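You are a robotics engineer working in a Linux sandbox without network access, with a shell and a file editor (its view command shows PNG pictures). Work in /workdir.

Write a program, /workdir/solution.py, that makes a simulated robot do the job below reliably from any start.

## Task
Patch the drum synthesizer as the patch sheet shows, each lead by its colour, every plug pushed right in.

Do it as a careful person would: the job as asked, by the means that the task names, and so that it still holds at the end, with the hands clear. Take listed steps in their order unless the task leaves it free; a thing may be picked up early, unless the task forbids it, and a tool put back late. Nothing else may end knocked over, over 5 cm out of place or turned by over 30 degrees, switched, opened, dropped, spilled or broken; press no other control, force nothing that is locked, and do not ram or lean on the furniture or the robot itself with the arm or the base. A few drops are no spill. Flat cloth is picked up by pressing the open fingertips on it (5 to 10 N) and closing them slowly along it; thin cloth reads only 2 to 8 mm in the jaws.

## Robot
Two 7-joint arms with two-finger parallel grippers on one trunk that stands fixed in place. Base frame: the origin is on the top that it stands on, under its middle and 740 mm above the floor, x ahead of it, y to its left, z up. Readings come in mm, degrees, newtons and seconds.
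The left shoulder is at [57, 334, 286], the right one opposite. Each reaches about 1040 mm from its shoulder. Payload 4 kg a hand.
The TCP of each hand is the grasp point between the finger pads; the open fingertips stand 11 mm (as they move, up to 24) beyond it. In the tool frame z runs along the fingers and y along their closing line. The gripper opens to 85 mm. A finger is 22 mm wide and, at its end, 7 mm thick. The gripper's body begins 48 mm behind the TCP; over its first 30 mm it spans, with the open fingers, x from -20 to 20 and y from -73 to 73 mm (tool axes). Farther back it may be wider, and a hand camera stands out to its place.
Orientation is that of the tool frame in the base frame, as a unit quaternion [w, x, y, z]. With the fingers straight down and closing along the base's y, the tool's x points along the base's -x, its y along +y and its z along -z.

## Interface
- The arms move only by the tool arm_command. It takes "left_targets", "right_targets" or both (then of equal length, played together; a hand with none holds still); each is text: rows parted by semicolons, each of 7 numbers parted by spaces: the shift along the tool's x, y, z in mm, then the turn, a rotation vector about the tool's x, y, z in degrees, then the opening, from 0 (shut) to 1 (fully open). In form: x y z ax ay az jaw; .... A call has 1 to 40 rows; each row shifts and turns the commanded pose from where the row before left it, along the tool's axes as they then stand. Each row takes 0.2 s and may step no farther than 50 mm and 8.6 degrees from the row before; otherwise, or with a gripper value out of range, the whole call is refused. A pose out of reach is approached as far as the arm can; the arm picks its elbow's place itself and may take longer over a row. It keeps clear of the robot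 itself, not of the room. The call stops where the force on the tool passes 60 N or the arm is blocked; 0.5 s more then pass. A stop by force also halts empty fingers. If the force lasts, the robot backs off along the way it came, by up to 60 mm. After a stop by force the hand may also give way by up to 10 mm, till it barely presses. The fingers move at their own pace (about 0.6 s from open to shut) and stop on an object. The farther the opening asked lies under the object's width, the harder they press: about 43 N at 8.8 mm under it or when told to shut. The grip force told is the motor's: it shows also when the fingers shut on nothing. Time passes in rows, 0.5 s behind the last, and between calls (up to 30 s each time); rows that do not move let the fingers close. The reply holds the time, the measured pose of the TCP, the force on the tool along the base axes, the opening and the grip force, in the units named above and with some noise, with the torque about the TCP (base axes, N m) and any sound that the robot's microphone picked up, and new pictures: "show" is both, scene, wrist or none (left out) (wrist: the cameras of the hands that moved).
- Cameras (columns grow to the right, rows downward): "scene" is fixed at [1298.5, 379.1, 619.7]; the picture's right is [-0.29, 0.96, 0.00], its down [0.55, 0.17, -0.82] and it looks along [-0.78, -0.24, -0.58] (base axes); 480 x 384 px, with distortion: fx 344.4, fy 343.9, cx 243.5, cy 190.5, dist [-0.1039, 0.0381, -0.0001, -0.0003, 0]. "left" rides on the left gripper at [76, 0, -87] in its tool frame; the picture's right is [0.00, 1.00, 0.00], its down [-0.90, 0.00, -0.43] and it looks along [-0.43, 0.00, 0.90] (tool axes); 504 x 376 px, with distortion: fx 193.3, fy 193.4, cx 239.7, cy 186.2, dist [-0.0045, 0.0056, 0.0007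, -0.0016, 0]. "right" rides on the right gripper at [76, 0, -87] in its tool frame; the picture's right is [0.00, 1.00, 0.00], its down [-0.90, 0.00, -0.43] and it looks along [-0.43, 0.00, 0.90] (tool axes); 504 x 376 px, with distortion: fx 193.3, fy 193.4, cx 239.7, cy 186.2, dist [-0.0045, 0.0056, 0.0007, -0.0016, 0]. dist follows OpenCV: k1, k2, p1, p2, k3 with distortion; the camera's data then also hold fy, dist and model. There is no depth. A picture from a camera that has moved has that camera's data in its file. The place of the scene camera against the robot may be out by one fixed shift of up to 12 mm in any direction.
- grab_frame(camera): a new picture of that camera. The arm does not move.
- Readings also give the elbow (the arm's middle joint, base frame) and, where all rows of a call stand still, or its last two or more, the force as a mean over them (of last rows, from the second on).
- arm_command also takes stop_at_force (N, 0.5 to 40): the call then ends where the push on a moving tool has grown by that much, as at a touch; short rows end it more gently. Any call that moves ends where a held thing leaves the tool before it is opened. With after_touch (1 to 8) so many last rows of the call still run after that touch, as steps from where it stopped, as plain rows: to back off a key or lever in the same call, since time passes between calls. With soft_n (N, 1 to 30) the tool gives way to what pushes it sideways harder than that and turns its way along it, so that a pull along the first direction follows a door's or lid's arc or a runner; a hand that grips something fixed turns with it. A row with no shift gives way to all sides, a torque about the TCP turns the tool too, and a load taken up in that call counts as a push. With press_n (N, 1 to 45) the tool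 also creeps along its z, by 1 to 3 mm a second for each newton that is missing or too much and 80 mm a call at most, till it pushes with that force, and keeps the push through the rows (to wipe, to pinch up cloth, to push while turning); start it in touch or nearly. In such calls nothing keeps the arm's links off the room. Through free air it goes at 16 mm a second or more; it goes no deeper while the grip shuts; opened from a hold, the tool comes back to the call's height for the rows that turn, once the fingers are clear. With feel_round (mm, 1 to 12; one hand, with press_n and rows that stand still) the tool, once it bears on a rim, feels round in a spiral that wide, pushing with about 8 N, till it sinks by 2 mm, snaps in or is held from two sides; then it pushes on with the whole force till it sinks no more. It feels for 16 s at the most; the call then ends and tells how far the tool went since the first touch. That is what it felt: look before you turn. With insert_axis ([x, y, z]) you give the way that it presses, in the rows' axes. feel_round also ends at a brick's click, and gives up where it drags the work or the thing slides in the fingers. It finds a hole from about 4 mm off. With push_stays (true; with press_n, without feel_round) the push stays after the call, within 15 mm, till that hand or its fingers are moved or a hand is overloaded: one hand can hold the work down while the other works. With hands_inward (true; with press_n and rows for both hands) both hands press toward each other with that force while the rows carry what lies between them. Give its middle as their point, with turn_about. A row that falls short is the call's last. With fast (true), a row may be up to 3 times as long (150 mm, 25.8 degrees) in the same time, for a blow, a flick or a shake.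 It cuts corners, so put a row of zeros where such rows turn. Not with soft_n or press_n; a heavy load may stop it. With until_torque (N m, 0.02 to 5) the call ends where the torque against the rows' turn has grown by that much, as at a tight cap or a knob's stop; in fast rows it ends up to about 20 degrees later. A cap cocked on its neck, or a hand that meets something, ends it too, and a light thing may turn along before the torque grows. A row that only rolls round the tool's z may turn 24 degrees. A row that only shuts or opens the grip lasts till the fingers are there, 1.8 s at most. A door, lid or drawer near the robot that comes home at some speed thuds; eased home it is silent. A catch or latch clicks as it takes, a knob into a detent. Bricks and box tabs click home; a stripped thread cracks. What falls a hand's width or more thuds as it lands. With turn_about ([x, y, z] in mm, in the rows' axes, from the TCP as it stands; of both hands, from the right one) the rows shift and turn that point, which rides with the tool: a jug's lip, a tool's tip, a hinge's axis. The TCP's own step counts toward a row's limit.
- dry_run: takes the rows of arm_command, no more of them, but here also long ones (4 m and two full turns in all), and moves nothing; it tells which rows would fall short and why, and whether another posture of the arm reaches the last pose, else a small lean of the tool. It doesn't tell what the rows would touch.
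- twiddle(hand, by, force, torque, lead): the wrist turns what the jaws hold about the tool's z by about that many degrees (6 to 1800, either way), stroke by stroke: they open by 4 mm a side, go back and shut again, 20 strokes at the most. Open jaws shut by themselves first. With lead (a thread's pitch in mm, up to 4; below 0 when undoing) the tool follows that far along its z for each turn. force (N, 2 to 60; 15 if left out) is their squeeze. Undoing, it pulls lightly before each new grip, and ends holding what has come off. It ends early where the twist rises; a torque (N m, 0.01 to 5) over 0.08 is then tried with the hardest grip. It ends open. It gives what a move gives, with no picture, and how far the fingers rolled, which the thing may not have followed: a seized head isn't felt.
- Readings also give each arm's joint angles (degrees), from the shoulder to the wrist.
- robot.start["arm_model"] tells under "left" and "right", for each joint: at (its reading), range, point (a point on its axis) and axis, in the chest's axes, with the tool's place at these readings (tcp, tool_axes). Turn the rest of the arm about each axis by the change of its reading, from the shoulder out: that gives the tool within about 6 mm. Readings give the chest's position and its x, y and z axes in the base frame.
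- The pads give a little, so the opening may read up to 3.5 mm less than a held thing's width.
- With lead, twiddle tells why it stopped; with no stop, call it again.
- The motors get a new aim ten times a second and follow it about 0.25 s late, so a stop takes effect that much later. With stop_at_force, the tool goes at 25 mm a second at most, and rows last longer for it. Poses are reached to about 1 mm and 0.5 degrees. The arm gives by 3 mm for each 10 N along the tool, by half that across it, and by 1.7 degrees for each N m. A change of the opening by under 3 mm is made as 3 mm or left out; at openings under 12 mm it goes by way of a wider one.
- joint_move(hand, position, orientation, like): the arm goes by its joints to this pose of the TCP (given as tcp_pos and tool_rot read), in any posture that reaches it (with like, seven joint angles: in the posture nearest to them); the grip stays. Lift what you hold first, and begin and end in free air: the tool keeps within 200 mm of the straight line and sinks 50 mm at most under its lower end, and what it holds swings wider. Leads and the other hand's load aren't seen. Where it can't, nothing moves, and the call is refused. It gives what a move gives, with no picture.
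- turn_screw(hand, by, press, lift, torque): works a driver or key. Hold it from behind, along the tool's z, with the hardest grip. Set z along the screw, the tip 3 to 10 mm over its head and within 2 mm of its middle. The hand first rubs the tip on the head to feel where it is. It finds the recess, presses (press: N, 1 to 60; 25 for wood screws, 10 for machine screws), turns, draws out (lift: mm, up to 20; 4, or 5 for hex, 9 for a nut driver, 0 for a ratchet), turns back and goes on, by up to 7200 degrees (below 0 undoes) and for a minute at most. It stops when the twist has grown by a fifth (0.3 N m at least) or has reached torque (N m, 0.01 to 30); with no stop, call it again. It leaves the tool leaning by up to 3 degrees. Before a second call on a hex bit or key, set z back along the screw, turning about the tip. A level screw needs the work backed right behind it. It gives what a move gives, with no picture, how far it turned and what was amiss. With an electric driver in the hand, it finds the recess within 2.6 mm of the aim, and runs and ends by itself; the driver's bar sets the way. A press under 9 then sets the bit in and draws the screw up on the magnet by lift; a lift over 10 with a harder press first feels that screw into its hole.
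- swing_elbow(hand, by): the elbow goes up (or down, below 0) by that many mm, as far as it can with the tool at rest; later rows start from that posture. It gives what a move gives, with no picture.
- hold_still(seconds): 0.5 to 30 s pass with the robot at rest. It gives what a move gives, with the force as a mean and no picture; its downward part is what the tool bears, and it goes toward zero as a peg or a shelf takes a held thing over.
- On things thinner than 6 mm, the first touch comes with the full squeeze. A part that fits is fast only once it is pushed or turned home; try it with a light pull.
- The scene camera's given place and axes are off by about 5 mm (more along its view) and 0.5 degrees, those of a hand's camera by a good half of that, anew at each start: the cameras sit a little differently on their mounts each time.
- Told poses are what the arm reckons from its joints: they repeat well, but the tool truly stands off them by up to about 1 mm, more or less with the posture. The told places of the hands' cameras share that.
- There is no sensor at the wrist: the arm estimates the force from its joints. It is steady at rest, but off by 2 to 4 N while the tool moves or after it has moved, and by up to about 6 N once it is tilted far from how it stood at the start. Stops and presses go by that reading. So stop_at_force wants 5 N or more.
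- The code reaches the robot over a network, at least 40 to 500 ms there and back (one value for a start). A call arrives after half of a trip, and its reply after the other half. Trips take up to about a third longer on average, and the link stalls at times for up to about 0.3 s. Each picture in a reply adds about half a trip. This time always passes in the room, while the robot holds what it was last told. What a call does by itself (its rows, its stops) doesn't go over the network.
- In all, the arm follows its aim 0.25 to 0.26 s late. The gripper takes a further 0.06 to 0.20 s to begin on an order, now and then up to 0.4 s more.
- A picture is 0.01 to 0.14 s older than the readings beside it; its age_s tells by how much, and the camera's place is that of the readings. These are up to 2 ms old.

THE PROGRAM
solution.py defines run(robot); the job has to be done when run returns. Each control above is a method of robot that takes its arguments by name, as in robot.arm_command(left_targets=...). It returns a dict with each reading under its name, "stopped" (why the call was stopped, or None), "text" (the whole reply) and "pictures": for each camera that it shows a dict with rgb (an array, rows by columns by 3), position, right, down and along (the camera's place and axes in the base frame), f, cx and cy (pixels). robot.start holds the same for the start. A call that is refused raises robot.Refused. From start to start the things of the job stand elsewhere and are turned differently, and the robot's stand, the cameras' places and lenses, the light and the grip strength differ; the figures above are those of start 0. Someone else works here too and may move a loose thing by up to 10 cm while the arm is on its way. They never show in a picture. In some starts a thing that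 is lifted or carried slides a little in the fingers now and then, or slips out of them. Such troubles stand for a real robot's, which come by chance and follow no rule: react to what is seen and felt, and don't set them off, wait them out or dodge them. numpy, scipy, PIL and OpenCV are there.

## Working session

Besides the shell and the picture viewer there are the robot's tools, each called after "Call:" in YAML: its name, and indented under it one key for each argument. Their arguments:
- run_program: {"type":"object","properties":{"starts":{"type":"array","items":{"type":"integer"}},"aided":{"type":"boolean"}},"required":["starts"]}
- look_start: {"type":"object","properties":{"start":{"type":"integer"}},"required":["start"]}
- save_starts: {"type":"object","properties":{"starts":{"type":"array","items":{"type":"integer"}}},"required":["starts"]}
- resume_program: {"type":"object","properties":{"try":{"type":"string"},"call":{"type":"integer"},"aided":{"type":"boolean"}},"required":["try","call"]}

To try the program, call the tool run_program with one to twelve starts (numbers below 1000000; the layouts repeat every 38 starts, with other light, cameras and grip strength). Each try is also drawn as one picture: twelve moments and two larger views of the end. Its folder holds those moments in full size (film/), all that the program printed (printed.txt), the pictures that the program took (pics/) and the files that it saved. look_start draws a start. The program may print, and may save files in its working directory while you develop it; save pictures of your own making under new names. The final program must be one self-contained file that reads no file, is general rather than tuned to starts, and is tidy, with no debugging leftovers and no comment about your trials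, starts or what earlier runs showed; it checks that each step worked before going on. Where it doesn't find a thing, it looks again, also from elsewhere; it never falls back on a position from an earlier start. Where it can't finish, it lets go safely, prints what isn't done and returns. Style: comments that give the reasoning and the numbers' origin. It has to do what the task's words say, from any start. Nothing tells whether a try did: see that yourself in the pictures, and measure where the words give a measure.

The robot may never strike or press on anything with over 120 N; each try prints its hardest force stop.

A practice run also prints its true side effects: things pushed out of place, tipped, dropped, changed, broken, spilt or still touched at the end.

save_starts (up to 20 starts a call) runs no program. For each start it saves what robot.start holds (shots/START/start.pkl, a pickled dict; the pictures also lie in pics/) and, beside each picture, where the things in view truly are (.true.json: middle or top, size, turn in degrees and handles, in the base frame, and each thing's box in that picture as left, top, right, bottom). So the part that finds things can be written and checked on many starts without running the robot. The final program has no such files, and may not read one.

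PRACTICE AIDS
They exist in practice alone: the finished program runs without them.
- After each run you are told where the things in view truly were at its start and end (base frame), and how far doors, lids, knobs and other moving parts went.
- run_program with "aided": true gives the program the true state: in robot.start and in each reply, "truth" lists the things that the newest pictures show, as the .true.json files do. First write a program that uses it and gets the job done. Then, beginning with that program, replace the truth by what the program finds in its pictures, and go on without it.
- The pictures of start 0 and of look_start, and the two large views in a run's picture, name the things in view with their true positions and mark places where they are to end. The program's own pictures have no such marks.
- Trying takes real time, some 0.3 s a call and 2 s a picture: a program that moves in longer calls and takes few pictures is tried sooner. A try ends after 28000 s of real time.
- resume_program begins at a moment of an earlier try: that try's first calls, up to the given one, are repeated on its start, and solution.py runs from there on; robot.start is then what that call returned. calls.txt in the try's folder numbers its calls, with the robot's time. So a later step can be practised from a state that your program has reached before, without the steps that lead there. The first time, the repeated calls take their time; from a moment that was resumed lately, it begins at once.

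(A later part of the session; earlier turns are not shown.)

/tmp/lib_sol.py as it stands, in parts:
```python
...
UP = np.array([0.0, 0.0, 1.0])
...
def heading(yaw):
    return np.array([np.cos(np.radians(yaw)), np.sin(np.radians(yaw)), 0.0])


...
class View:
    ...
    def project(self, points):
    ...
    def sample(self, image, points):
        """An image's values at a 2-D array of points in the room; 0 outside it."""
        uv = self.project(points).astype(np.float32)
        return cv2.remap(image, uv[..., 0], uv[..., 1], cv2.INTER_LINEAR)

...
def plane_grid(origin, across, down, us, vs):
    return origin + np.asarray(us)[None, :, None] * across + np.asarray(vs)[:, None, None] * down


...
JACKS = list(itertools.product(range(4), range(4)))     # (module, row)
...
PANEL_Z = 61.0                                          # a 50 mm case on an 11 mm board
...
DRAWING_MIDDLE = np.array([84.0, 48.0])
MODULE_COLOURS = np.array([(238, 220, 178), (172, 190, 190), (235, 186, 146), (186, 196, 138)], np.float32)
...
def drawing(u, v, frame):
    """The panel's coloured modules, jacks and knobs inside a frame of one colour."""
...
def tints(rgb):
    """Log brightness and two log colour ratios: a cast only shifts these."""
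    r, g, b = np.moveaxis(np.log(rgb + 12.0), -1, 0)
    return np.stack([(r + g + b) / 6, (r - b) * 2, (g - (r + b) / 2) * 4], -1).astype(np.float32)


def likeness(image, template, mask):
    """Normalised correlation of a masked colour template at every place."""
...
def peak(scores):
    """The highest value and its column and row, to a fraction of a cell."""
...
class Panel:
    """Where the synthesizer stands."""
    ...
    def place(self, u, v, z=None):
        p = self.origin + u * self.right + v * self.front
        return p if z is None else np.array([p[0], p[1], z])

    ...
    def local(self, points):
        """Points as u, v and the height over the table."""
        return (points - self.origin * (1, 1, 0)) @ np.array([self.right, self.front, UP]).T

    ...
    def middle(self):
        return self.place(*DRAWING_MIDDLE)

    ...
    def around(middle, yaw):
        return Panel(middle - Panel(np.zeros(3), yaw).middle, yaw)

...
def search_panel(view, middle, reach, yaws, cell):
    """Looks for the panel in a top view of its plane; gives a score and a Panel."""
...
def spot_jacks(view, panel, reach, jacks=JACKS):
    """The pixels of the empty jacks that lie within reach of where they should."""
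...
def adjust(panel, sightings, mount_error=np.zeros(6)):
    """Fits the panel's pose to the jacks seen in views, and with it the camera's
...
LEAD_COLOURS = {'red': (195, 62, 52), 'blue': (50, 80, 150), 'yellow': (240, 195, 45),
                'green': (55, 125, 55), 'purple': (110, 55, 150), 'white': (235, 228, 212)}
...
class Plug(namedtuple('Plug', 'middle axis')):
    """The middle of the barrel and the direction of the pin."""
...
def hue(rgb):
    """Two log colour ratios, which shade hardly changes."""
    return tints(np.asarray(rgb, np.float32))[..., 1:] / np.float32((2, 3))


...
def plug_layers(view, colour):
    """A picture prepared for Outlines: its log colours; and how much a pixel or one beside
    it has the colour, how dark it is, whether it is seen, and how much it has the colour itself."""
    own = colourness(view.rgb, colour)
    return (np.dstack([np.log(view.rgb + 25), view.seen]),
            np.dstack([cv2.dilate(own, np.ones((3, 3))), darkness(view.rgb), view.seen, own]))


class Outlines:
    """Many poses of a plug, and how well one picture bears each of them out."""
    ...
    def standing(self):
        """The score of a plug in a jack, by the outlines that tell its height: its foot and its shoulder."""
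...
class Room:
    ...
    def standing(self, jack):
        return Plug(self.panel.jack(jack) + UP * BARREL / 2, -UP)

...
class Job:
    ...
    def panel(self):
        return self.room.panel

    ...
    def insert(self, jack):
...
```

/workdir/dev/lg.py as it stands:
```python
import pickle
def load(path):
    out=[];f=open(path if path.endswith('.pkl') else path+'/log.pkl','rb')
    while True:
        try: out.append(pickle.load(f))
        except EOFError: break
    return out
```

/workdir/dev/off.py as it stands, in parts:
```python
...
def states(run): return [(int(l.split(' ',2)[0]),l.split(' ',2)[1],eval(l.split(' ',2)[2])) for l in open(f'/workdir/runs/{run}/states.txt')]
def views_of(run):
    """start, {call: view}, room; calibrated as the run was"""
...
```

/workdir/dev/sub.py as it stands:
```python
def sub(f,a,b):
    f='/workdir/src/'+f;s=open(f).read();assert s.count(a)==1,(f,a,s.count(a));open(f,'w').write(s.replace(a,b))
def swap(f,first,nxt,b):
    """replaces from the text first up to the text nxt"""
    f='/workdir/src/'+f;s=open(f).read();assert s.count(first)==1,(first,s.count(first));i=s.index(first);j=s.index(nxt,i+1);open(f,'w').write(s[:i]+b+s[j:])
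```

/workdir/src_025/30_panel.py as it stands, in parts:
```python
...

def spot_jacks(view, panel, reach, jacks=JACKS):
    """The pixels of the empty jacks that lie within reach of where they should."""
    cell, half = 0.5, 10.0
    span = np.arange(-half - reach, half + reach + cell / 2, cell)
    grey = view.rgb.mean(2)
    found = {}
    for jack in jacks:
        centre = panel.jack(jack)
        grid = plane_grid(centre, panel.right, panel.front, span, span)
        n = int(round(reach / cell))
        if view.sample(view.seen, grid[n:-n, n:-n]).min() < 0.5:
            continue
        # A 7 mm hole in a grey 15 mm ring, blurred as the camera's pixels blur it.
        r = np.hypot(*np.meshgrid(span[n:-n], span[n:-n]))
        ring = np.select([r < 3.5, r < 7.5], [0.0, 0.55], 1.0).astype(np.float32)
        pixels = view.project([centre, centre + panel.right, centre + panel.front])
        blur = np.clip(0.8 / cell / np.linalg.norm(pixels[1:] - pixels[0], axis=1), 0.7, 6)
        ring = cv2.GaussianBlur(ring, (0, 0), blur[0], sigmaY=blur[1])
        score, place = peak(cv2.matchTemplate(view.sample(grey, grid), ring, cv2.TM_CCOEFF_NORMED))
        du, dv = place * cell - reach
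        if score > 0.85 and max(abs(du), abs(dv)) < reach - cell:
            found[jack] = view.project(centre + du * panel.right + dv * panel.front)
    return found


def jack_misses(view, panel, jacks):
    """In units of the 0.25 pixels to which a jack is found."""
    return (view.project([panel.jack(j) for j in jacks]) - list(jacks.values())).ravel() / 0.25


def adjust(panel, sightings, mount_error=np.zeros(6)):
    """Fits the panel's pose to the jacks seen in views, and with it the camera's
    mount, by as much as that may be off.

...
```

View /workdir/v/a.png

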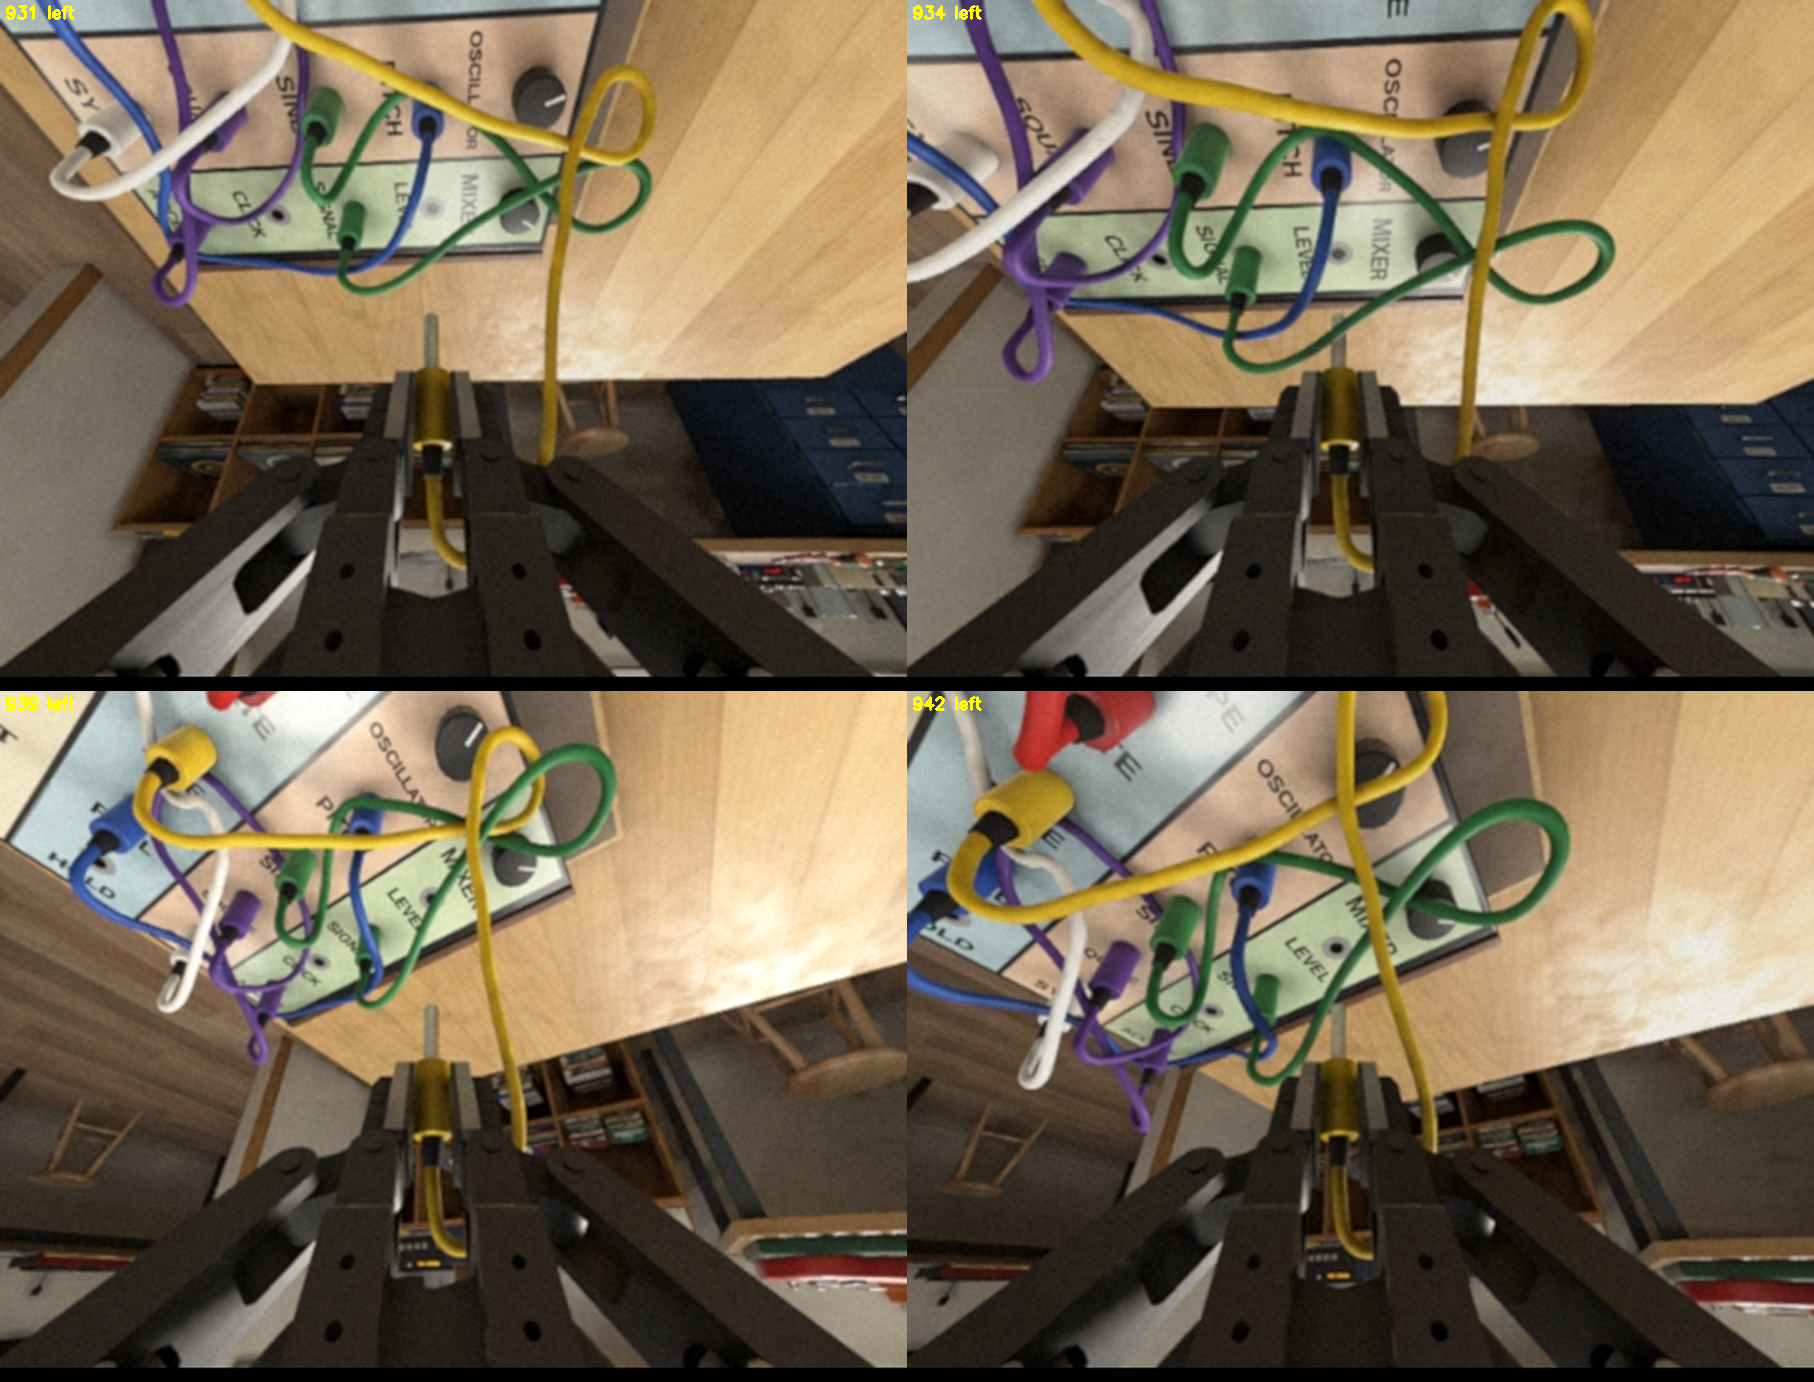

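```bash
cd /workdir && cat > dev/j1.py <<'EOF'
from off import *
import os
def spot2(view, panel, reach, jacks):
    cell, half = 0.5, 10.0
    span = np.arange(-half - reach, half + reach + cell / 2, cell)
    grey = view.rgb.mean(2)
    found = {}
    n = int(round(reach / cell))
    u,v=np.meshgrid(span[n:-n], span[n:-n]); r=np.hypot(u,v)
    masks=[(r<10)&(u*heading(a)[0]+v*heading(a)[1]<4) for a in range(0,360,45)]
    for jack in jacks:
        centre = panel.jack(jack)
        grid = plane_grid(centre, panel.right, panel.front, span, span)
        if view.sample(view.seen, grid[n:-n, n:-n]).min() < 0.5:
            continue
        ring = np.select([r < 3.5, r < 7.5], [0.0, 0.55], 1.0).astype(np.float32)
        pixels = view.project([centre, centre + panel.right, centre + panel.front])
        blur = np.clip(0.8 / cell / np.linalg.norm(pixels[1:] - pixels[0], axis=1), 0.7, 6)
        ring = cv2.GaussianBlur(ring, (0, 0), blur[0], sigmaY=blur[1])
        im=view.sample(grey, grid)
        s0,p0 = peak(cv2.matchTemplate(im, ring, cv2.TM_CCOEFF_NORMED))
        S=np.nan_to_num([cv2.matchTemplate(im, ring, cv2.TM_CCOEFF_NORMED,mask=m.astype(np.float32)) for m in masks],posinf=0,neginf=0)
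        s1,p1=peak(S.max(0))
        d=p1*cell-reach
        ringpts=np.array([[centre+d[0]*panel.right+d[1]*panel.front+heading(a)*5.5 for a in range(0,360,20)]])
        c=view.sample(view.rgb,ringpts)[0];sat=np.median(np.linalg.norm(hue(c),axis=-1))
        found[jack]=(s0,*(p0*cell-reach),s1,*d,sat)
    return found
rows=[]
for run in sorted(os.listdir('/workdir/runs')):
    if run[:3] not in('024','025'): continue
    st,V,room=views_of(run);S=states(run)
    for i,v in V.items():
        if v.name=='scene' or i<S[0][0]: continue
        d=[s for s in S if s[0]<=i][-1][2];pan=Panel(*d['panel'])
        if np.linalg.norm(v.position-pan.middle)>300: continue
        empty=[j for j in JACKS if j not in d['seated']]
        J=spot_jacks(v,pan,4,empty)
        ok=len(J)>=3
        if ok: pan=adjust(pan,[(v,J)])[0]
        for j,x in spot2(v,pan,4,JACKS).items(): rows.append((run,i,j,ok,j in empty,j in J,*x))
        # decoys: places between the jacks
        dec=Panel(pan.place(22,23),pan.yaw)
        for j,x in spot2(v,dec,4,[j for j in JACKS if j[0]<3 and j[1]<3]).items(): rows.append((run,i,j,ok,None,False,*x))
    print(run,len(rows),flush=True)
pickle.dump(rows,open('/tmp/j1.pkl','wb'))
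EOF
cd dev && time python j1.py | tail -2
```

```text
025_start59 17346
025_start63 17992
real	3m23.306s
user	3m22.161s
sys	0m1.238s
```

```bash
cd /workdir/dev && cat > j2.py <<'EOF'
import pickle,numpy as np
np.set_printoptions(precision=2,suppress=True,linewidth=200)
R=pickle.load(open('/tmp/j1.pkl','rb'))
def sel(f): return np.array([r[6:] for r in R if f(r)])
for name,f in (('empty,strict',lambda r:r[3] and r[4] and r[5]),('empty,missed',lambda r:r[3] and r[4] and not r[5]),('seated',lambda r:r[4]==False),('decoy',lambda r:r[4] is None)):
    X=sel(f);print(name,len(X))
    for th in (0.8,0.85,0.88,0.9,0.92,0.94):
      for sm in (9,0.35,0.25):
        m=(X[:,3]>th)&(np.abs(X[:,4:6]).max(1)<3.5)&(X[:,6]<sm);e=np.hypot(X[m,4],X[m,5])
        print('  ',th,sm,m.sum(),np.percentile(e,[50,90,99]) if m.any() else '',(e>1.5).sum(), 'strict',((X[:,0]>.85)&(np.abs(X[:,1:3]).max(1)<3.5)).sum())
for r in R:
    if r[0]=='025_start49' and r[1] in (931,934,939,942) and r[4]: print(r[:6],np.array(r[6:]))
EOF
python j2.py
```

```text
empty,strict 3939
   0.8 9 3939 [0.13 0.35 1.01] 7 strict 3934
   0.8 0.35 3934 [0.13 0.35 0.99] 7 strict 3934
   0.8 0.25 3754 [0.12 0.34 0.93] 6 strict 3934
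   0.85 9 3939 [0.13 0.35 1.01] 7 strict 3934
   0.85 0.35 3934 [0.13 0.35 0.99] 7 strict 3934
   0.85 0.25 3754 [0.12 0.34 0.93] 6 strict 3934
   0.88 9 3939 [0.13 0.35 1.01] 7 strict 3934
   0.88 0.35 3934 [0.13 0.35 0.99] 7 strict 3934
   0.88 0.25 3754 [0.12 0.34 0.93] 6 strict 3934
   0.9 9 3937 [0.13 0.35 1.01] 7 strict 3934
   0.9 0.35 3932 [0.12 0.35 0.99] 7 strict 3934
   0.9 0.25 3752 [0.12 0.34 0.93] 6 strict 3934
   0.92 9 3930 [0.13 0.35 1.01] 7 strict 3934
   0.92 0.35 3925 [0.12 0.35 0.99] 7 strict 3934
   0.92 0.25 3748 [0.12 0.34 0.93] 6 strict 3934
   0.94 9 3909 [0.12 0.34 0.98] 7 strict 3934
   0.94 0.35 3904 [0.12 0.34 0.97] 7 strict 3934
   0.94 0.25 3735 [0.12 0.34 0.91] 6 strict 3934
empty,missed 1042
   0.8 9 583 [0.47 1.71 2.97] 76 strict 9
   0.8 0.35 560 [0.45 1.54 2.9 ] 61 strict 9
   0.8 0.25 497 [0.43 1.46 2.89] 49 strict 9
   0.85 9 499 [0.39 1.29 2.84] 39 strict 9
   0.85 0.35 485 [0.37 1.22 2.85] 31 strict 9
   0.85 0.25 443 [0.37 1.2  2.87] 28 strict 9
   0.88 9 453 [0.36 1.22 2.78] 29 strict 9
   0.88 0.35 444 [0.34 1.16 2.79] 23 strict 9
   0.88 0.25 405 [0.33 1.13 2.84] 21 strict 9
   0.9 9 417 [0.31 1.08 2.35] 18 strict 9
   0.9 0.35 414 [0.31 1.07 2.36] 18 strict 9
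   0.9 0.25 378 [0.3  1.01 2.45] 16 strict 9
   0.92 9 378 [0.29 1.06 2.19] 14 strict 9
   0.92 0.35 376 [0.29 1.04 2.19] 14 strict 9
   0.92 0.25 345 [0.28 0.99 2.21] 12 strict 9
   0.94 9 339 [0.28 0.98 2.12] 11 strict 9
   0.94 0.35 339 [0.28 0.98 2.12] 11 strict 9
   0.94 0.25 312 [0.27 0.96 2.14] 9 strict 9
seated 5492
   0.8 9 2860 [1.62 3.06 3.96] 1559 strict 9
   0.8 0.35 672 [1.73 3.13 3.99] 399 strict 9
   0.8 0.25 266 [1.48 2.55 3.73] 128 strict 9
   0.85 9 2282 [1.59 2.96 3.75] 1217 strict 9
   0.85 0.35 569 [1.68 3.03 3.7 ] 333 strict 9
   0.85 0.25 246 [1.47 2.44 3.51] 116 strict 9
   0.88 9 1396 [1.48 2.73 3.73] 681 strict 9
   0.88 0.35 380 [1.48 2.73 3.53] 186 strict 9
   0.88 0.25 190 [1.45 2.26 3.23] 80 strict 9
   0.9 9 747 [1.36 2.57 3.55] 325 strict 9
   0.9 0.35 214 [1.26 2.38 3.42] 81 strict 9
   0.9 0.25 108 [1.26 2.   3.32] 38 strict 9
   0.92 9 235 [1.17 2.36 3.12] 83 strict 9
   0.92 0.35 74 [1.11 2.1  3.34] 17 strict 9
   0.92 0.25 40 [1.14 1.63 2.78] 10 strict 9
   0.94 9 20 [1.11 1.95 2.2 ] 4 strict 9
   0.94 0.35 6 [0.85 1.19 1.35] 0 strict 9
   0.94 0.25 3 [1.02 1.29 1.36] 0 strict 9
decoy 6528
   0.8 9 43 [3.07 4.4  4.81] 41 strict 0
   0.8 0.35 12 [3.02 4.07 4.24] 11 strict 0
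   0.8 0.25 10 [3.02 4.11 4.25] 9 strict 0
   0.85 9 7 [3.58 4.29 4.49] 7 strict 0
   0.85 0.35 1 [3.14 3.14 3.14] 1 strict 0
   0.85 0.25 1 [3.14 3.14 3.14] 1 strict 0
   0.88 9 1 [4.52 4.52 4.52] 1 strict 0
   0.88 0.35 0  0 strict 0
   0.88 0.25 0  0 strict 0
   0.9 9 0  0 strict 0
   0.9 0.35 0  0 strict 0
   0.9 0.25 0  0 strict 0
   0.92 9 0  0 strict 0
   0.92 0.35 0  0 strict 0
   0.92 0.25 0  0 strict 0
   0.94 9 0  0 strict 0
   0.94 0.35 0  0 strict 0
   0.94 0.25 0  0 strict 0
('025_start49', 931, (3, 0), False, True, False) [ 0.53  0.2  -3.41  0.98 -0.82 -0.25  0.17]
('025_start49', 931, (3, 2), False, True, False) [ 0.71 -1.49 -0.2   0.96 -0.72 -0.65  0.19]
('025_start49', 934, (3, 0), False, True, False) [ 0.41 -1.86  4.    0.93  0.36 -1.18  0.18]
('025_start49', 934, (3, 2), False, True, False) [ 0.54 -1.02  2.13  0.69  0.15  0.75  0.19]
('025_start49', 939, (1, 3), False, True, False) [ 0.65 -2.34  0.49  0.76 -1.68 -0.12  0.22]
('025_start49', 939, (3, 0), False, True, False) [ 0.7  -0.31 -0.06  0.81 -0.24 -0.    0.3 ]
('025_start49', 939, (3, 2), False, True, False) [ 0.78 -0.51  0.11  0.98 -1.09  0.49  0.2 ]
('025_start49', 942, (1, 3), False, True, False) [ 0.67 -4.   -4.    0.75 -4.   -4.    0.33]
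('025_start49', 942, (3, 0), False, True, False) [ 0.6  -2.18  1.01  0.96 -1.04  0.35  0.18]
('025_start49', 942, (3, 2), False, True, False) [ 0.5   0.98 -0.24  0.97 -1.06  0.72  0.2 ]
```

```bash
cd /workdir && cat > /tmp/e.py <<'EOF'
import sys;sys.path.insert(0,'/workdir/dev')
from sub import *
swap('30_panel.py','def spot_jacks(','def jack_misses','''def spot_jacks(view, panel, reach, jacks=JACKS):
    """The pixels of the empty jacks that lie within reach of where they should."""
    cell, half = 0.5, 10.0
    span = np.arange(-half - reach, half + reach + cell / 2, cell)
    n = int(round(reach / cell))
    offsets = plane_grid(np.zeros(3), heading(0), heading(90), span[n:-n], span[n:-n])
    r = np.linalg.norm(offsets, axis=2)
    sides = [np.float32((r < half) & (offsets @ heading(yaw) < 4)) for yaw in range(0, 360, 45)]
    grey = view.rgb.mean(2)
    found = {}
    for jack in jacks:
        centre = panel.jack(jack)
        grid = plane_grid(centre, panel.right, panel.front, span, span)
        if view.sample(view.seen, grid[n:-n, n:-n]).min() < 0.5:
            continue
        # A 7 mm hole in a grey 15 mm ring, blurred as the camera's pixels blur it.
        ring = np.select([r < 3.5, r < 7.5], [0.0, 0.55], 1.0).astype(np.float32)
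        pixels = view.project([centre, centre + panel.right, centre + panel.front])
        blur = np.clip(0.8 / cell / np.linalg.norm(pixels[1:] - pixels[0], axis=1), 0.7, 6)
        ring = cv2.GaussianBlur(ring, (0, 0), blur[0], sigmaY=blur[1])
        # Where a cord passes beside the jack, that side is left out and the rest must match better.
        for masks, least in (([None], 0.85), (sides, 0.94)):
            scores = [cv2.matchTemplate(view.sample(grey, grid), ring, cv2.TM_CCOEFF_NORMED, mask=mask)
                      for mask in masks]
            score, place = peak(np.nan_to_num(scores, posinf=0, neginf=0).max(0))
            du, dv = place * cell - reach
            if score > least and max(abs(du), abs(dv)) < reach - cell:
                found[jack] = view.project(centre + du * panel.right + dv * panel.front)
                break
    return found


''')
EOF
python /tmp/e.py && cd dev && cat > j3.py <<'EOF'
from off import *
import os,time
for run in sorted(os.listdir('/workdir/runs')):
    if run[:3] not in('024','025'): continue
    st,V,room=views_of(run);S=states(run)
    for k,(c,what,d) in enumerate(S):
        if what!='inspect': continue
        end=S[k+1][0] if k+1<len(S) else 1e9
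        vs=[v for i,v in V.items() if c<i<=end][:4]
        out=[]
        pan=Panel(*d['panel'])
        for v in vs:
            J=spot_jacks(v,pan,4)
            out.append((v.call,sum(j not in d['seated'] for j in J),[j for j in J if j in d['seated']]))
        print(run,c,len(d['seated']),out)
EOF
python j3.py
```

```text
024_start1 759 12 [(767, 4, []), (772, 4, []), (779, 3, []), (785, 3, [])]
024_start1 812 12 [(821, 3, []), (827, 4, []), (834, 3, []), (840, 3, [])]
024_start10 721 12 [(729, 3, [(3, 0)]), (735, 3, []), (742, 2, []), (748, 1, [])]
024_start2 922 12 [(931, 3, []), (937, 4, []), (944, 2, []), (950, 2, [])]
024_start28 707 12 [(715, 4, []), (720, 4, []), (727, 3, []), (732, 3, [])]
024_start28 824 12 [(834, 4, []), (839, 4, []), (846, 3, []), (851, 2, [])]
024_start3 737 12 [(745, 4, []), (750, 4, []), (757, 3, []), (763, 3, [])]
024_start31 790 12 [(798, 3, []), (803, 4, []), (810, 2, []), (816, 1, [])]
024_start31 843 12 [(852, 3, []), (858, 4, []), (865, 2, [])]
024_start5 736 12 [(744, 4, []), (749, 4, []), (756, 3, []), (762, 2, [])]
024_start6 1021 12 [(1029, 3, []), (1034, 2, []), (1041, 3, []), (1046, 1, [])]
024_start7 704 12 [(712, 4, []), (717, 4, []), (724, 3, []), (730, 3, [])]
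024_start8 1068 12 [(1076, 4, []), (1081, 4, []), (1088, 2, []), (1094, 2, [])]
025_start47 734 12 [(742, 4, []), (747, 4, []), (754, 3, []), (759, 2, [])]
025_start47 784 12 [(792, 4, []), (798, 4, []), (805, 3, []), (810, 2, [])]
025_start47 835 12 [(843, 4, []), (849, 4, []), (856, 3, []), (861, 2, [])]
025_start47 886 12 [(894, 4, []), (900, 4, []), (907, 3, []), (912, 2, [])]
025_start47 937 12 [(945, 4, []), (951, 4, []), (958, 3, []), (963, 2, [])]
025_start49 1153 11 [(1161, 3, [(3, 1)]), (1166, 2, []), (1173, 0, []), (1179, 1, [])]
025_start50 764 12 [(772, 3, []), (777, 4, [(2, 3)]), (784, 3, []), (789, 2, [(1, 0)])]
025_start50 818 12 [(827, 3, []), (833, 4, []), (840, 3, []), (845, 2, [])]
025_start51 688 12 [(696, 4, [(1, 1)]), (701, 4, []), (708, 2, []), (713, 1, [])]
025_start53 847 12 [(855, 4, []), (860, 3, []), (867, 3, []), (874, 1, [])]
025_start54 948 11 [(957, 5, []), (962, 5, []), (969, 4, [])]
025_start55 714 12 [(722, 4, []), (727, 4, []), (734, 3, []), (740, 2, [])]
025_start56 1425 11 [(1433, 5, []), (1439, 5, []), (1446, 3, []), (1451, 4, [])]
025_start57 901 12 [(911, 4, []), (915, 4, []), (924, 3, []), (929, 2, [])]
025_start58 960 12 [(968, 4, []), (973, 4, []), (980, 3, []), (986, 2, [])]
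025_start58 1508 11 [(1516, 0, []), (1521, 0, []), (1528, 0, []), (1534, 0, [])]
025_start58 1539 11 [(1547, 0, []), (1552, 0, []), (1559, 0, []), (1565, 0, [])]
025_start58 1571 11 [(1579, 0, []), (1584, 0, []), (1591, 0, []), (1596, 0, [])]
025_start58 1601 11 [(1609, 0, []), (1614, 0, []), (1621, 0, []), (1627, 0, [])]
025_start59 705 12 [(713, 4, []), (718, 4, []), (725, 2, []), (731, 3, [])]
025_start63 721 12 [(729, 4, []), (734, 4, []), (741, 3, []), (747, 3, [])]
```

```bash
cd /workdir/dev && cat > j4.py <<'EOF'
from off import *
import os,time
run='025_start58'
st,V,room=views_of(run);S=states(run)
d=[s for s in S if s[0]==1508][0][2];pan=Panel(*d['panel'])
empty=[j for j in JACKS if j not in d['seated']]
for c in (1516,1521,1528,1534):
    v=V[c];t=time.time()
    s,f=search_panel(v,pan.middle,130,pan.yaw+np.arange(-40,41,2),3)
    J=spot_jacks(v,f,8,empty);J2=spot_jacks(v,f,14,empty)
    print(c,s,pan.local(f.middle)[:2]-DRAWING_MIDDLE,f.yaw-pan.yaw,list(J),list(J2),time.time()-t)
    for K in (J,J2):
        if len(K)>=2:
            p,_,m=adjust(f,[(v,K)]);print('   ',pan.local(p.middle)[:2]-DRAWING_MIDDLE,p.yaw-pan.yaw,m)
E=[];P=[]
rises=np.arange(-1,9.1,0.5)
for run in sorted(os.listdir('/workdir/runs')):
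    if run[:3] not in('024','025'): continue
    st,V,room=views_of(run);S=states(run)
    k=[k for k,s in enumerate(S) if s[1]=='inspect'][0];c,what,d=S[k]
    vs=[v for i,v in V.items() if c<i][:4];pan=Panel(*d['panel']);room.panel=pan
    for col in LEAD_COLOURS:
        L=[plug_layers(v,col) for v in vs]
        for j in JACKS:
            if j in d['seated'] and d['seated'][j]!=col: continue
            plugs=Plug(room.standing(j).middle+np.outer(rises,UP),np.tile(-UP,(len(rises),1)))
            s=sum(Outlines(v,l,plugs).standing() for v,l in zip(vs,L)).max()/len(vs)
            (P if j in d['seated'] else E).append(s)
np.set_printoptions(precision=2)
print(np.percentile(E,[50,90,97,99,100]),np.percentile(P,[0,1,5,50]))
EOF
python j4.py
```

```text
1516 0.23848411 [-10.5 128. ] -36.0 [] [] 0.4937441349029541
1521 0.17965811 [ 24.2 -20.5] 12.0 [(0, 2), (0, 3)] [(0, 2), (0, 3), (1, 3)] 0.48102307319641113
    [35.8 -7.9] 4.476752595748984 0.053694644460323224
    [36.  -7.6] 4.292817367145467 0.024056450759136573
1528 0.23913445 [151.3 -20.3] 6.0 [] [] 0.548668384552002
1534 0.23670891 [154.9   3.2] 6.0 [] [] 0.5140302181243896
[0.08 0.48 0.57 0.62 0.69] [0.28 0.4  0.49 0.88]
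```

```bash
cd /workdir/dev && cat > j5.py <<'EOF'
from off import *
import os,time
# how well does the whole-panel search do on crowded panels, by kind of view?
for run in ('025_start58','025_start56','025_start49','025_start54'):
    st,V,room=views_of(run);S=states(run)
    for c,v in V.items():
        if v.name=='scene' or c<S[0][0]: continue
        d=[s for s in S if s[0]<=c][-1][2];pan=Panel(*d['panel'])
        loc=pan.local(v.position)
        if len(d['seated'])<10 or abs(loc[0]-84)>120 or loc[2]<260: continue
        empty=[j for j in JACKS if j not in d['seated']]
        s,f=search_panel(v,pan.middle,130,pan.yaw+np.arange(-40,41,2),3)
        J=spot_jacks(v,f,8,empty)
        print(run,c,loc,round(float(s),2),pan.local(f.middle)[:2]-DRAWING_MIDDLE,f.yaw-pan.yaw,len(J))
EOF
python j5.py
```

```text
025_start58 1132 [ 84.1   3.4 281.3] 0.22 [153.2 -18.6] 6.0 0
025_start58 1136 [ 83.8  25.6 282.5] 0.21 [153.5 -20.4] 6.0 0
025_start58 1140 [ 82.4 145.8 281.5] 0.21 [172.4   1.7] -10.0 0
025_start58 1154 [-12.3 -83.1 293.2] 0.25 [ 32.5 -31.8] 4.0 0
025_start58 1173 [ 81.5  38.1 265.7] 0.28 [   0.9 -173.1] 16.0 0
025_start58 1182 [ 78.4  -4.1 280.9] 0.23 [ 30.3 -16.6] 6.0 2
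025_start58 1186 [ 83.7  25.1 282.6] 0.22 [153.5 -20.3] 6.0 0
025_start58 1190 [ 83.4 145.1 282.1] 0.21 [173.2   0.9] -10.0 0
025_start58 1204 [-12.5 -82.2 293.9] 0.24 [ 32.7 -31.8] 4.0 0
025_start58 1226 [ 79.5  -4.8 280.9] 0.23 [ 31.  -16.3] 6.0 2
025_start58 1230 [ 84.4  26.  281.6] 0.22 [153.3 -20.3] 6.0 0
025_start58 1255 [ 11.  -87.3 295. ] 0.25 [ 31.6 -35.2] 4.0 0
025_start58 1270 [ 97.  -10.3 281.7] 0.23 [157.2   8.6] 4.0 0
025_start58 1274 [ 84.3  25.7 282. ] 0.21 [153.8 -20.3] 6.0 0
025_start58 1278 [ 83.5 146.1 281. ] 0.21 [171.9   2.3] -10.0 0
025_start58 1287 [-12.7 -80.7 292.6] 0.24 [ 32.6 -31.8] 4.0 0
025_start58 1302 [ 79.   -3.9 281.5] 0.23 [ 30.6 -16.4] 6.0 2
025_start58 1307 [ 180.1 -160.3  296.1] 0.27 [152.4 -18.5] 6.0 0
025_start58 1420 [ -5.9 -72.5 297.9] 0.22 [ 12.3 -23.9] 16.0 1
025_start58 1441 [ 98.5  -9.1 281.7] 0.26 [155.7   2.5] 6.0 0
025_start58 1445 [ 84.8  25.8 282.6] 0.24 [153.1 -18.1] 6.0 0
025_start58 1473 [  5.4 -80.1 290.1] 0.22 [154.8   3. ] 8.0 0
025_start58 1488 [ 98.3 -10.  282.1] 0.26 [155.8   2.6] 6.0 0
025_start58 1492 [ 82.9  26.2 282.1] 0.24 [152.5 -17.8] 6.0 0
025_start56 657 [ 83.7  27.  273.4] 0.25 [118.5  38.8] 2.0 0
025_start56 661 [ 84.  147.6 273.3] 0.24 [117.1  66. ] 2.0 0
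025_start56 682 [  47.4 -156.4  285.2] 0.27 [116.3  -0.8] 2.0 0
025_start56 710 [ 82.7  27.7 272.6] 0.24 [118.4  38.9] 2.0 0
025_start56 721 [ 84.3 146.9 272.9] 0.24 [117.3  65.8] 2.0 0
025_start56 746 [179.7 -56.  283.6] 0.27 [117.8  42.1] 8.0 0
025_start56 753 [ 23.5  26.7 287.1] 0.27 [119.1  50. ] 4.0 0
025_start56 759 [  47.8 -155.6  286. ] 0.27 [116.   -0.6] 2.0 0
025_start56 765 [ 37.   13.8 286.8] 0.27 [119.6  45.8] 4.0 0
025_start56 771 [-19.4  15.1 283.3] 0.24 [ -3.8 -17. ] 2.0 0
025_start56 775 [   0.2 -126.3  285.6] 0.3 [-2.1 -2.2] 0.0 3
025_start56 791 [-22.7 -24.8 272.7] 0.27 [-3.  -8.1] 0.0 0
025_start56 795 [ 84.1  27.8 272.8] 0.25 [118.7  36.6] 2.0 0
025_start56 810 [ 84.4 146.1 272.7] 0.24 [117.1  66. ] 2.0 0
025_start56 834 [ 66.1  -8.8 286.4] 0.25 [ -3.2 -31.8] 0.0 0
025_start56 841 [187.4  12.6 283.8] 0.28 [119.5  42.1] 4.0 0
025_start56 847 [ 35.8  16.6 286.3] 0.27 [119.5  45.9] 4.0 0
025_start56 851 [  49.  -155.3  285.8] 0.27 [115.5  -0.8] 2.0 0
025_start56 879 [ 82.9  27.9 274. ] 0.25 [118.3  38.8] 2.0 0
025_start56 890 [ 83.1 148.  272.1] 0.24 [117.3  65.8] 2.0 0
025_start56 915 [ 61.1 -25.7 290.4] 0.24 [ -4.8 -28.4] 2.0 0
025_start56 921 [ 23.9  28.3 287.2] 0.27 [119.7  50.2] 4.0 0
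025_start56 927 [-28.7  15.  284.4] 0.25 [ -2.3 -17. ] 2.0 0
025_start56 943 [ 39.6 107.5 272. ] 0.23 [119.1  52.7] 0.0 0
025_start56 947 [ 83.4 147.7 273. ] 0.24 [116.9  66.2] 2.0 0
025_start56 951 [ 84.2  27.1 272.5] 0.24 [118.4  38.8] 2.0 0
025_start56 986 [ 64.2 -23.9 291.4] 0.24 [ -5.4 -29.7] 2.0 0
025_start56 992 [186.6  13.1 283.9] 0.28 [119.5  42.1] 4.0 0
025_start56 1005 [ 23.7  28.8 286. ] 0.27 [118.5  50. ] 4.0 0
025_start56 1011 [ 87.6  28.1 285.8] 0.27 [128.7  54.6] 14.0 0
025_start56 1017 [-15.5  13.6 283.4] 0.25 [ -9.3 -13.1] 6.0 1
025_start56 1026 [ 40.  108.5 272.6] 0.24 [117.8  52.5] 0.0 0
025_start56 1030 [ 83.6 147.3 273.6] 0.25 [116.6  66.4] 2.0 0
025_start56 1034 [ 84.3  27.2 272.8] 0.26 [118.9  38.8] 2.0 0
025_start56 1069 [ 57.6 -27.6 290. ] 0.27 [130.2  48.5] 22.000000000000007 0
025_start56 1082 [185.6  12.2 283.4] 0.27 [116.9  39.6] 6.0 0
025_start56 1089 [ 22.3  -4.1 287.7] 0.26 [121.1  40.9] 8.0 0
025_start56 1106 [ 73.1  88.  272.2] 0.26 [118.3  52.1] 4.0 0
025_start56 1110 [ 85.3 147.4 273. ] 0.25 [116.3  66.8] 2.0 0
025_start56 1114 [ 84.2  28.3 272.6] 0.26 [118.9  38.9] 2.0 0
025_start56 1148 [ 58.7 -26.5 291.5] 0.27 [130.3  48.2] 24.000000000000007 0
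025_start56 1155 [189.   13.8 284.8] 0.27 [117.2  38.6] 6.0 0
025_start56 1160 [  13.8 -107.9  284.8] 0.27 [117.5  -7.3] 2.0 0
025_start56 1166 [ 68.7  24.7 283.2] 0.26 [121.1  58.5] 8.0 0
025_start56 1188 [-31.5  96.9 272.9] 0.2 [-9.1  6. ] 6.0 1
025_start56 1192 [ 84.1 148.9 272.5] 0.25 [116.5  66.6] 2.0 0
025_start56 1196 [ 83.9  26.3 273.4] 0.26 [119.3  39.1] 2.0 0
025_start56 1229 [ 60.4 -26.5 288.8] 0.27 [129.2  48. ] 22.000000000000007 0
025_start56 1235 [196.8  14.  285.5] 0.28 [116.2  38.6] 6.0 0
025_start56 1241 [183.8  13.4 283.4] 0.27 [116.8  38.8] 6.0 0
025_start56 1247 [ 78.6  36.8 283.5] 0.26 [120.4  57.8] 8.0 0
025_start56 1274 [-31.9  96.5 272.5] 0.21 [-9.9  4.5] 6.0 1
025_start56 1278 [ 84.1 148.  273.4] 0.25 [116.2  66.9] 2.0 0
025_start56 1282 [ 84.2  27.7 272.7] 0.26 [119.1  38.9] 2.0 0
025_start56 1315 [187.6  13.4 284. ] 0.27 [116.8  39.4] 6.0 0
025_start56 1327 [ 11.2  15.2 284.6] 0.24 [122.5  56. ] 4.0 0
025_start56 1347 [-10.4 107.8 274. ] 0.2 [-3.3  9.9] 0.0 0
025_start56 1351 [ 84.3 147.8 273.1] 0.25 [116.3  66.7] 2.0 0
025_start56 1355 [ 84.5  28.4 273.4] 0.26 [119.4  38.9] 2.0 0
025_start56 1389 [ 59.1 -26.6 289.8] 0.27 [130.5  48.2] 24.000000000000007 0
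025_start56 1395 [182.6  13.2 284.2] 0.27 [116.6  39.3] 6.0 0
025_start56 1407 [ 76.9  38.7 283.5] 0.26 [120.4  57.8] 8.0 0
025_start56 1413 [  -4.9 -125.1  284.4] 0.28 [120.1   5.4] 0.0 0
025_start49 721 [ 84.7   3.5 274.3] 0.33 [120.9   5.7] 0.0 0
025_start49 984 [100.6 -43.1 275.5] 0.29 [115.7  -2.2] 0.0 0
025_start49 989 [  65.8 -116.1  286.7] 0.33 [115.2   9.4] -4.0 0
025_start49 1007 [111.2 -17.9 274.9] 0.3 [115.4  -2.9] 0.0 0
025_start49 1012 [  83.  -116.6  289.4] 0.34 [115.    9.6] -2.0 0
025_start49 1032 [108.  -16.1 275.7] 0.3 [115.2  -3. ] 0.0 0
025_start49 1037 [  79.6 -115.9  289. ] 0.34 [114.9  18. ] 0.0 0
025_start49 1057 [107.3 -15.5 273.9] 0.3 [115.5  -3.1] 0.0 0
025_start49 1062 [  80.9 -116.5  288.9] 0.34 [115.8   8. ] -2.0 0
025_start49 1082 [107.9 -14.8 274.5] 0.3 [115.5  -3.1] 0.0 0
025_start49 1087 [  83.1 -115.9  288.8] 0.34 [115.5   9.6] -4.0 0
025_start49 1107 [107.4 -15.8 275.4] 0.31 [115.8  -3. ] 0.0 0
025_start49 1112 [  81.9 -115.4  289.5] 0.33 [115.5   9.8] -4.0 0
025_start49 1132 [107.2 -15.1 274.8] 0.31 [115.4  -3.2] 0.0 0
025_start49 1137 [  79.7 -115.7  288.8] 0.34 [114.6   9.7] -2.0 0
```

```bash
cd /workdir/dev && cat > j6.py <<'EOF'
from off import *
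import os,time,collections
def search2(view, middle, reach, yaws, cell, mode):
    n = int(175 / cell)
    span = np.arange(-int(reach / cell) - n, int(reach / cell) + n + 1) * cell
    grid = plane_grid(np.array([*middle[:2], PANEL_Z]), heading(0), heading(90), span, span)
    rgb=view.sample(view.rgb, grid)
    image = tints(rgb)
    seen = view.sample(view.seen, grid) > 0.5
    if mode:
        pale=np.vstack([hue(MODULE_COLOURS),[0,0]])
        off=np.linalg.norm(hue(rgb)[...,None,:]-pale,axis=-1).min(-1)
        ok=off<mode[0]
        if mode[1]: ok=cv2.erode(ok.astype(np.uint8),np.ones((3,3)))>0
        seen&=ok
    image[~seen] = image[seen].mean(0)
    offsets = plane_grid(np.zeros(3), heading(0), heading(90), *[np.arange(-n, n + 1) * cell] * 2)
    best = 0.0, None
    for yaw in yaws:
        right, front = heading(yaw), heading(yaw - 90)
        template, mask = drawing(offsets @ right + DRAWING_MIDDLE[0], offsets @ front + DRAWING_MIDDLE[1], 50)
        score, place = peak(likeness(image, tints(cv2.GaussianBlur(template, (0, 0), 0.8)), mask))
        if score > best[0]:
            best = score, Panel.around(grid[n, n] + (*place * cell, 0), yaw)
    return best
res=collections.defaultdict(list)
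for run in ('025_start56','025_start49','025_start54','025_start50','024_start6','025_start53'):
    st,V,room=views_of(run);S=states(run);k=0
    for c,v in V.items():
        if v.name=='scene' or c<S[0][0]: continue
        s=[s for s in S if s[0]<=c][-1];d=s[2];pan=Panel(*d['panel'])
        loc=pan.local(v.position)
        kind='inspect' if s[1]=='inspect' and loc[2]>200 else 'top' if abs(loc[0]-84)<60 and loc[2]>260 else 'aim' if np.hypot(loc[0]-84,loc[1]-60)<170 and loc[2]<300 and v.rd[v.name+'_gripper_width']<16 else None
        if len(d['seated'])<8 or not kind: continue
        k+=1
        if kind=='top' and k%4: continue
        for mode in (None,(0.2,0),(0.2,1),(0.3,1)):
            sc,f=search2(v,pan.middle,130,pan.yaw+np.arange(-20,21,4),3,mode)
            res[kind,mode].append((np.linalg.norm(f.middle-pan.middle)+2*abs(f.yaw-pan.yaw),sc))
for k,x in res.items(): x=np.array(x);print(k,len(x),(x[:,0]<8).mean().round(2),(x[:,0]<16).mean().round(2),np.median(x[:,1]).round(2))
EOF
time python j6.py
```

```text
('aim', None) 36 0.03 0.06 0.23
('aim', (0.2, 0)) 36 0.89 0.92 0.42
('aim', (0.2, 1)) 36 0.94 0.94 0.44
('aim', (0.3, 1)) 36 0.83 0.83 0.41
('top', None) 14 0.0 0.0 0.27
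('top', (0.2, 0)) 14 1.0 1.0 0.45
('top', (0.2, 1)) 14 1.0 1.0 0.45
('top', (0.3, 1)) 14 1.0 1.0 0.43
('inspect', None) 27 0.04 0.04 0.23
('inspect', (0.2, 0)) 27 0.93 0.96 0.4
('inspect', (0.2, 1)) 27 0.96 0.96 0.42
('inspect', (0.3, 1)) 27 0.67 0.7 0.41
real	0m39.430s
user	0m38.838s
sys	0m0.772s
```

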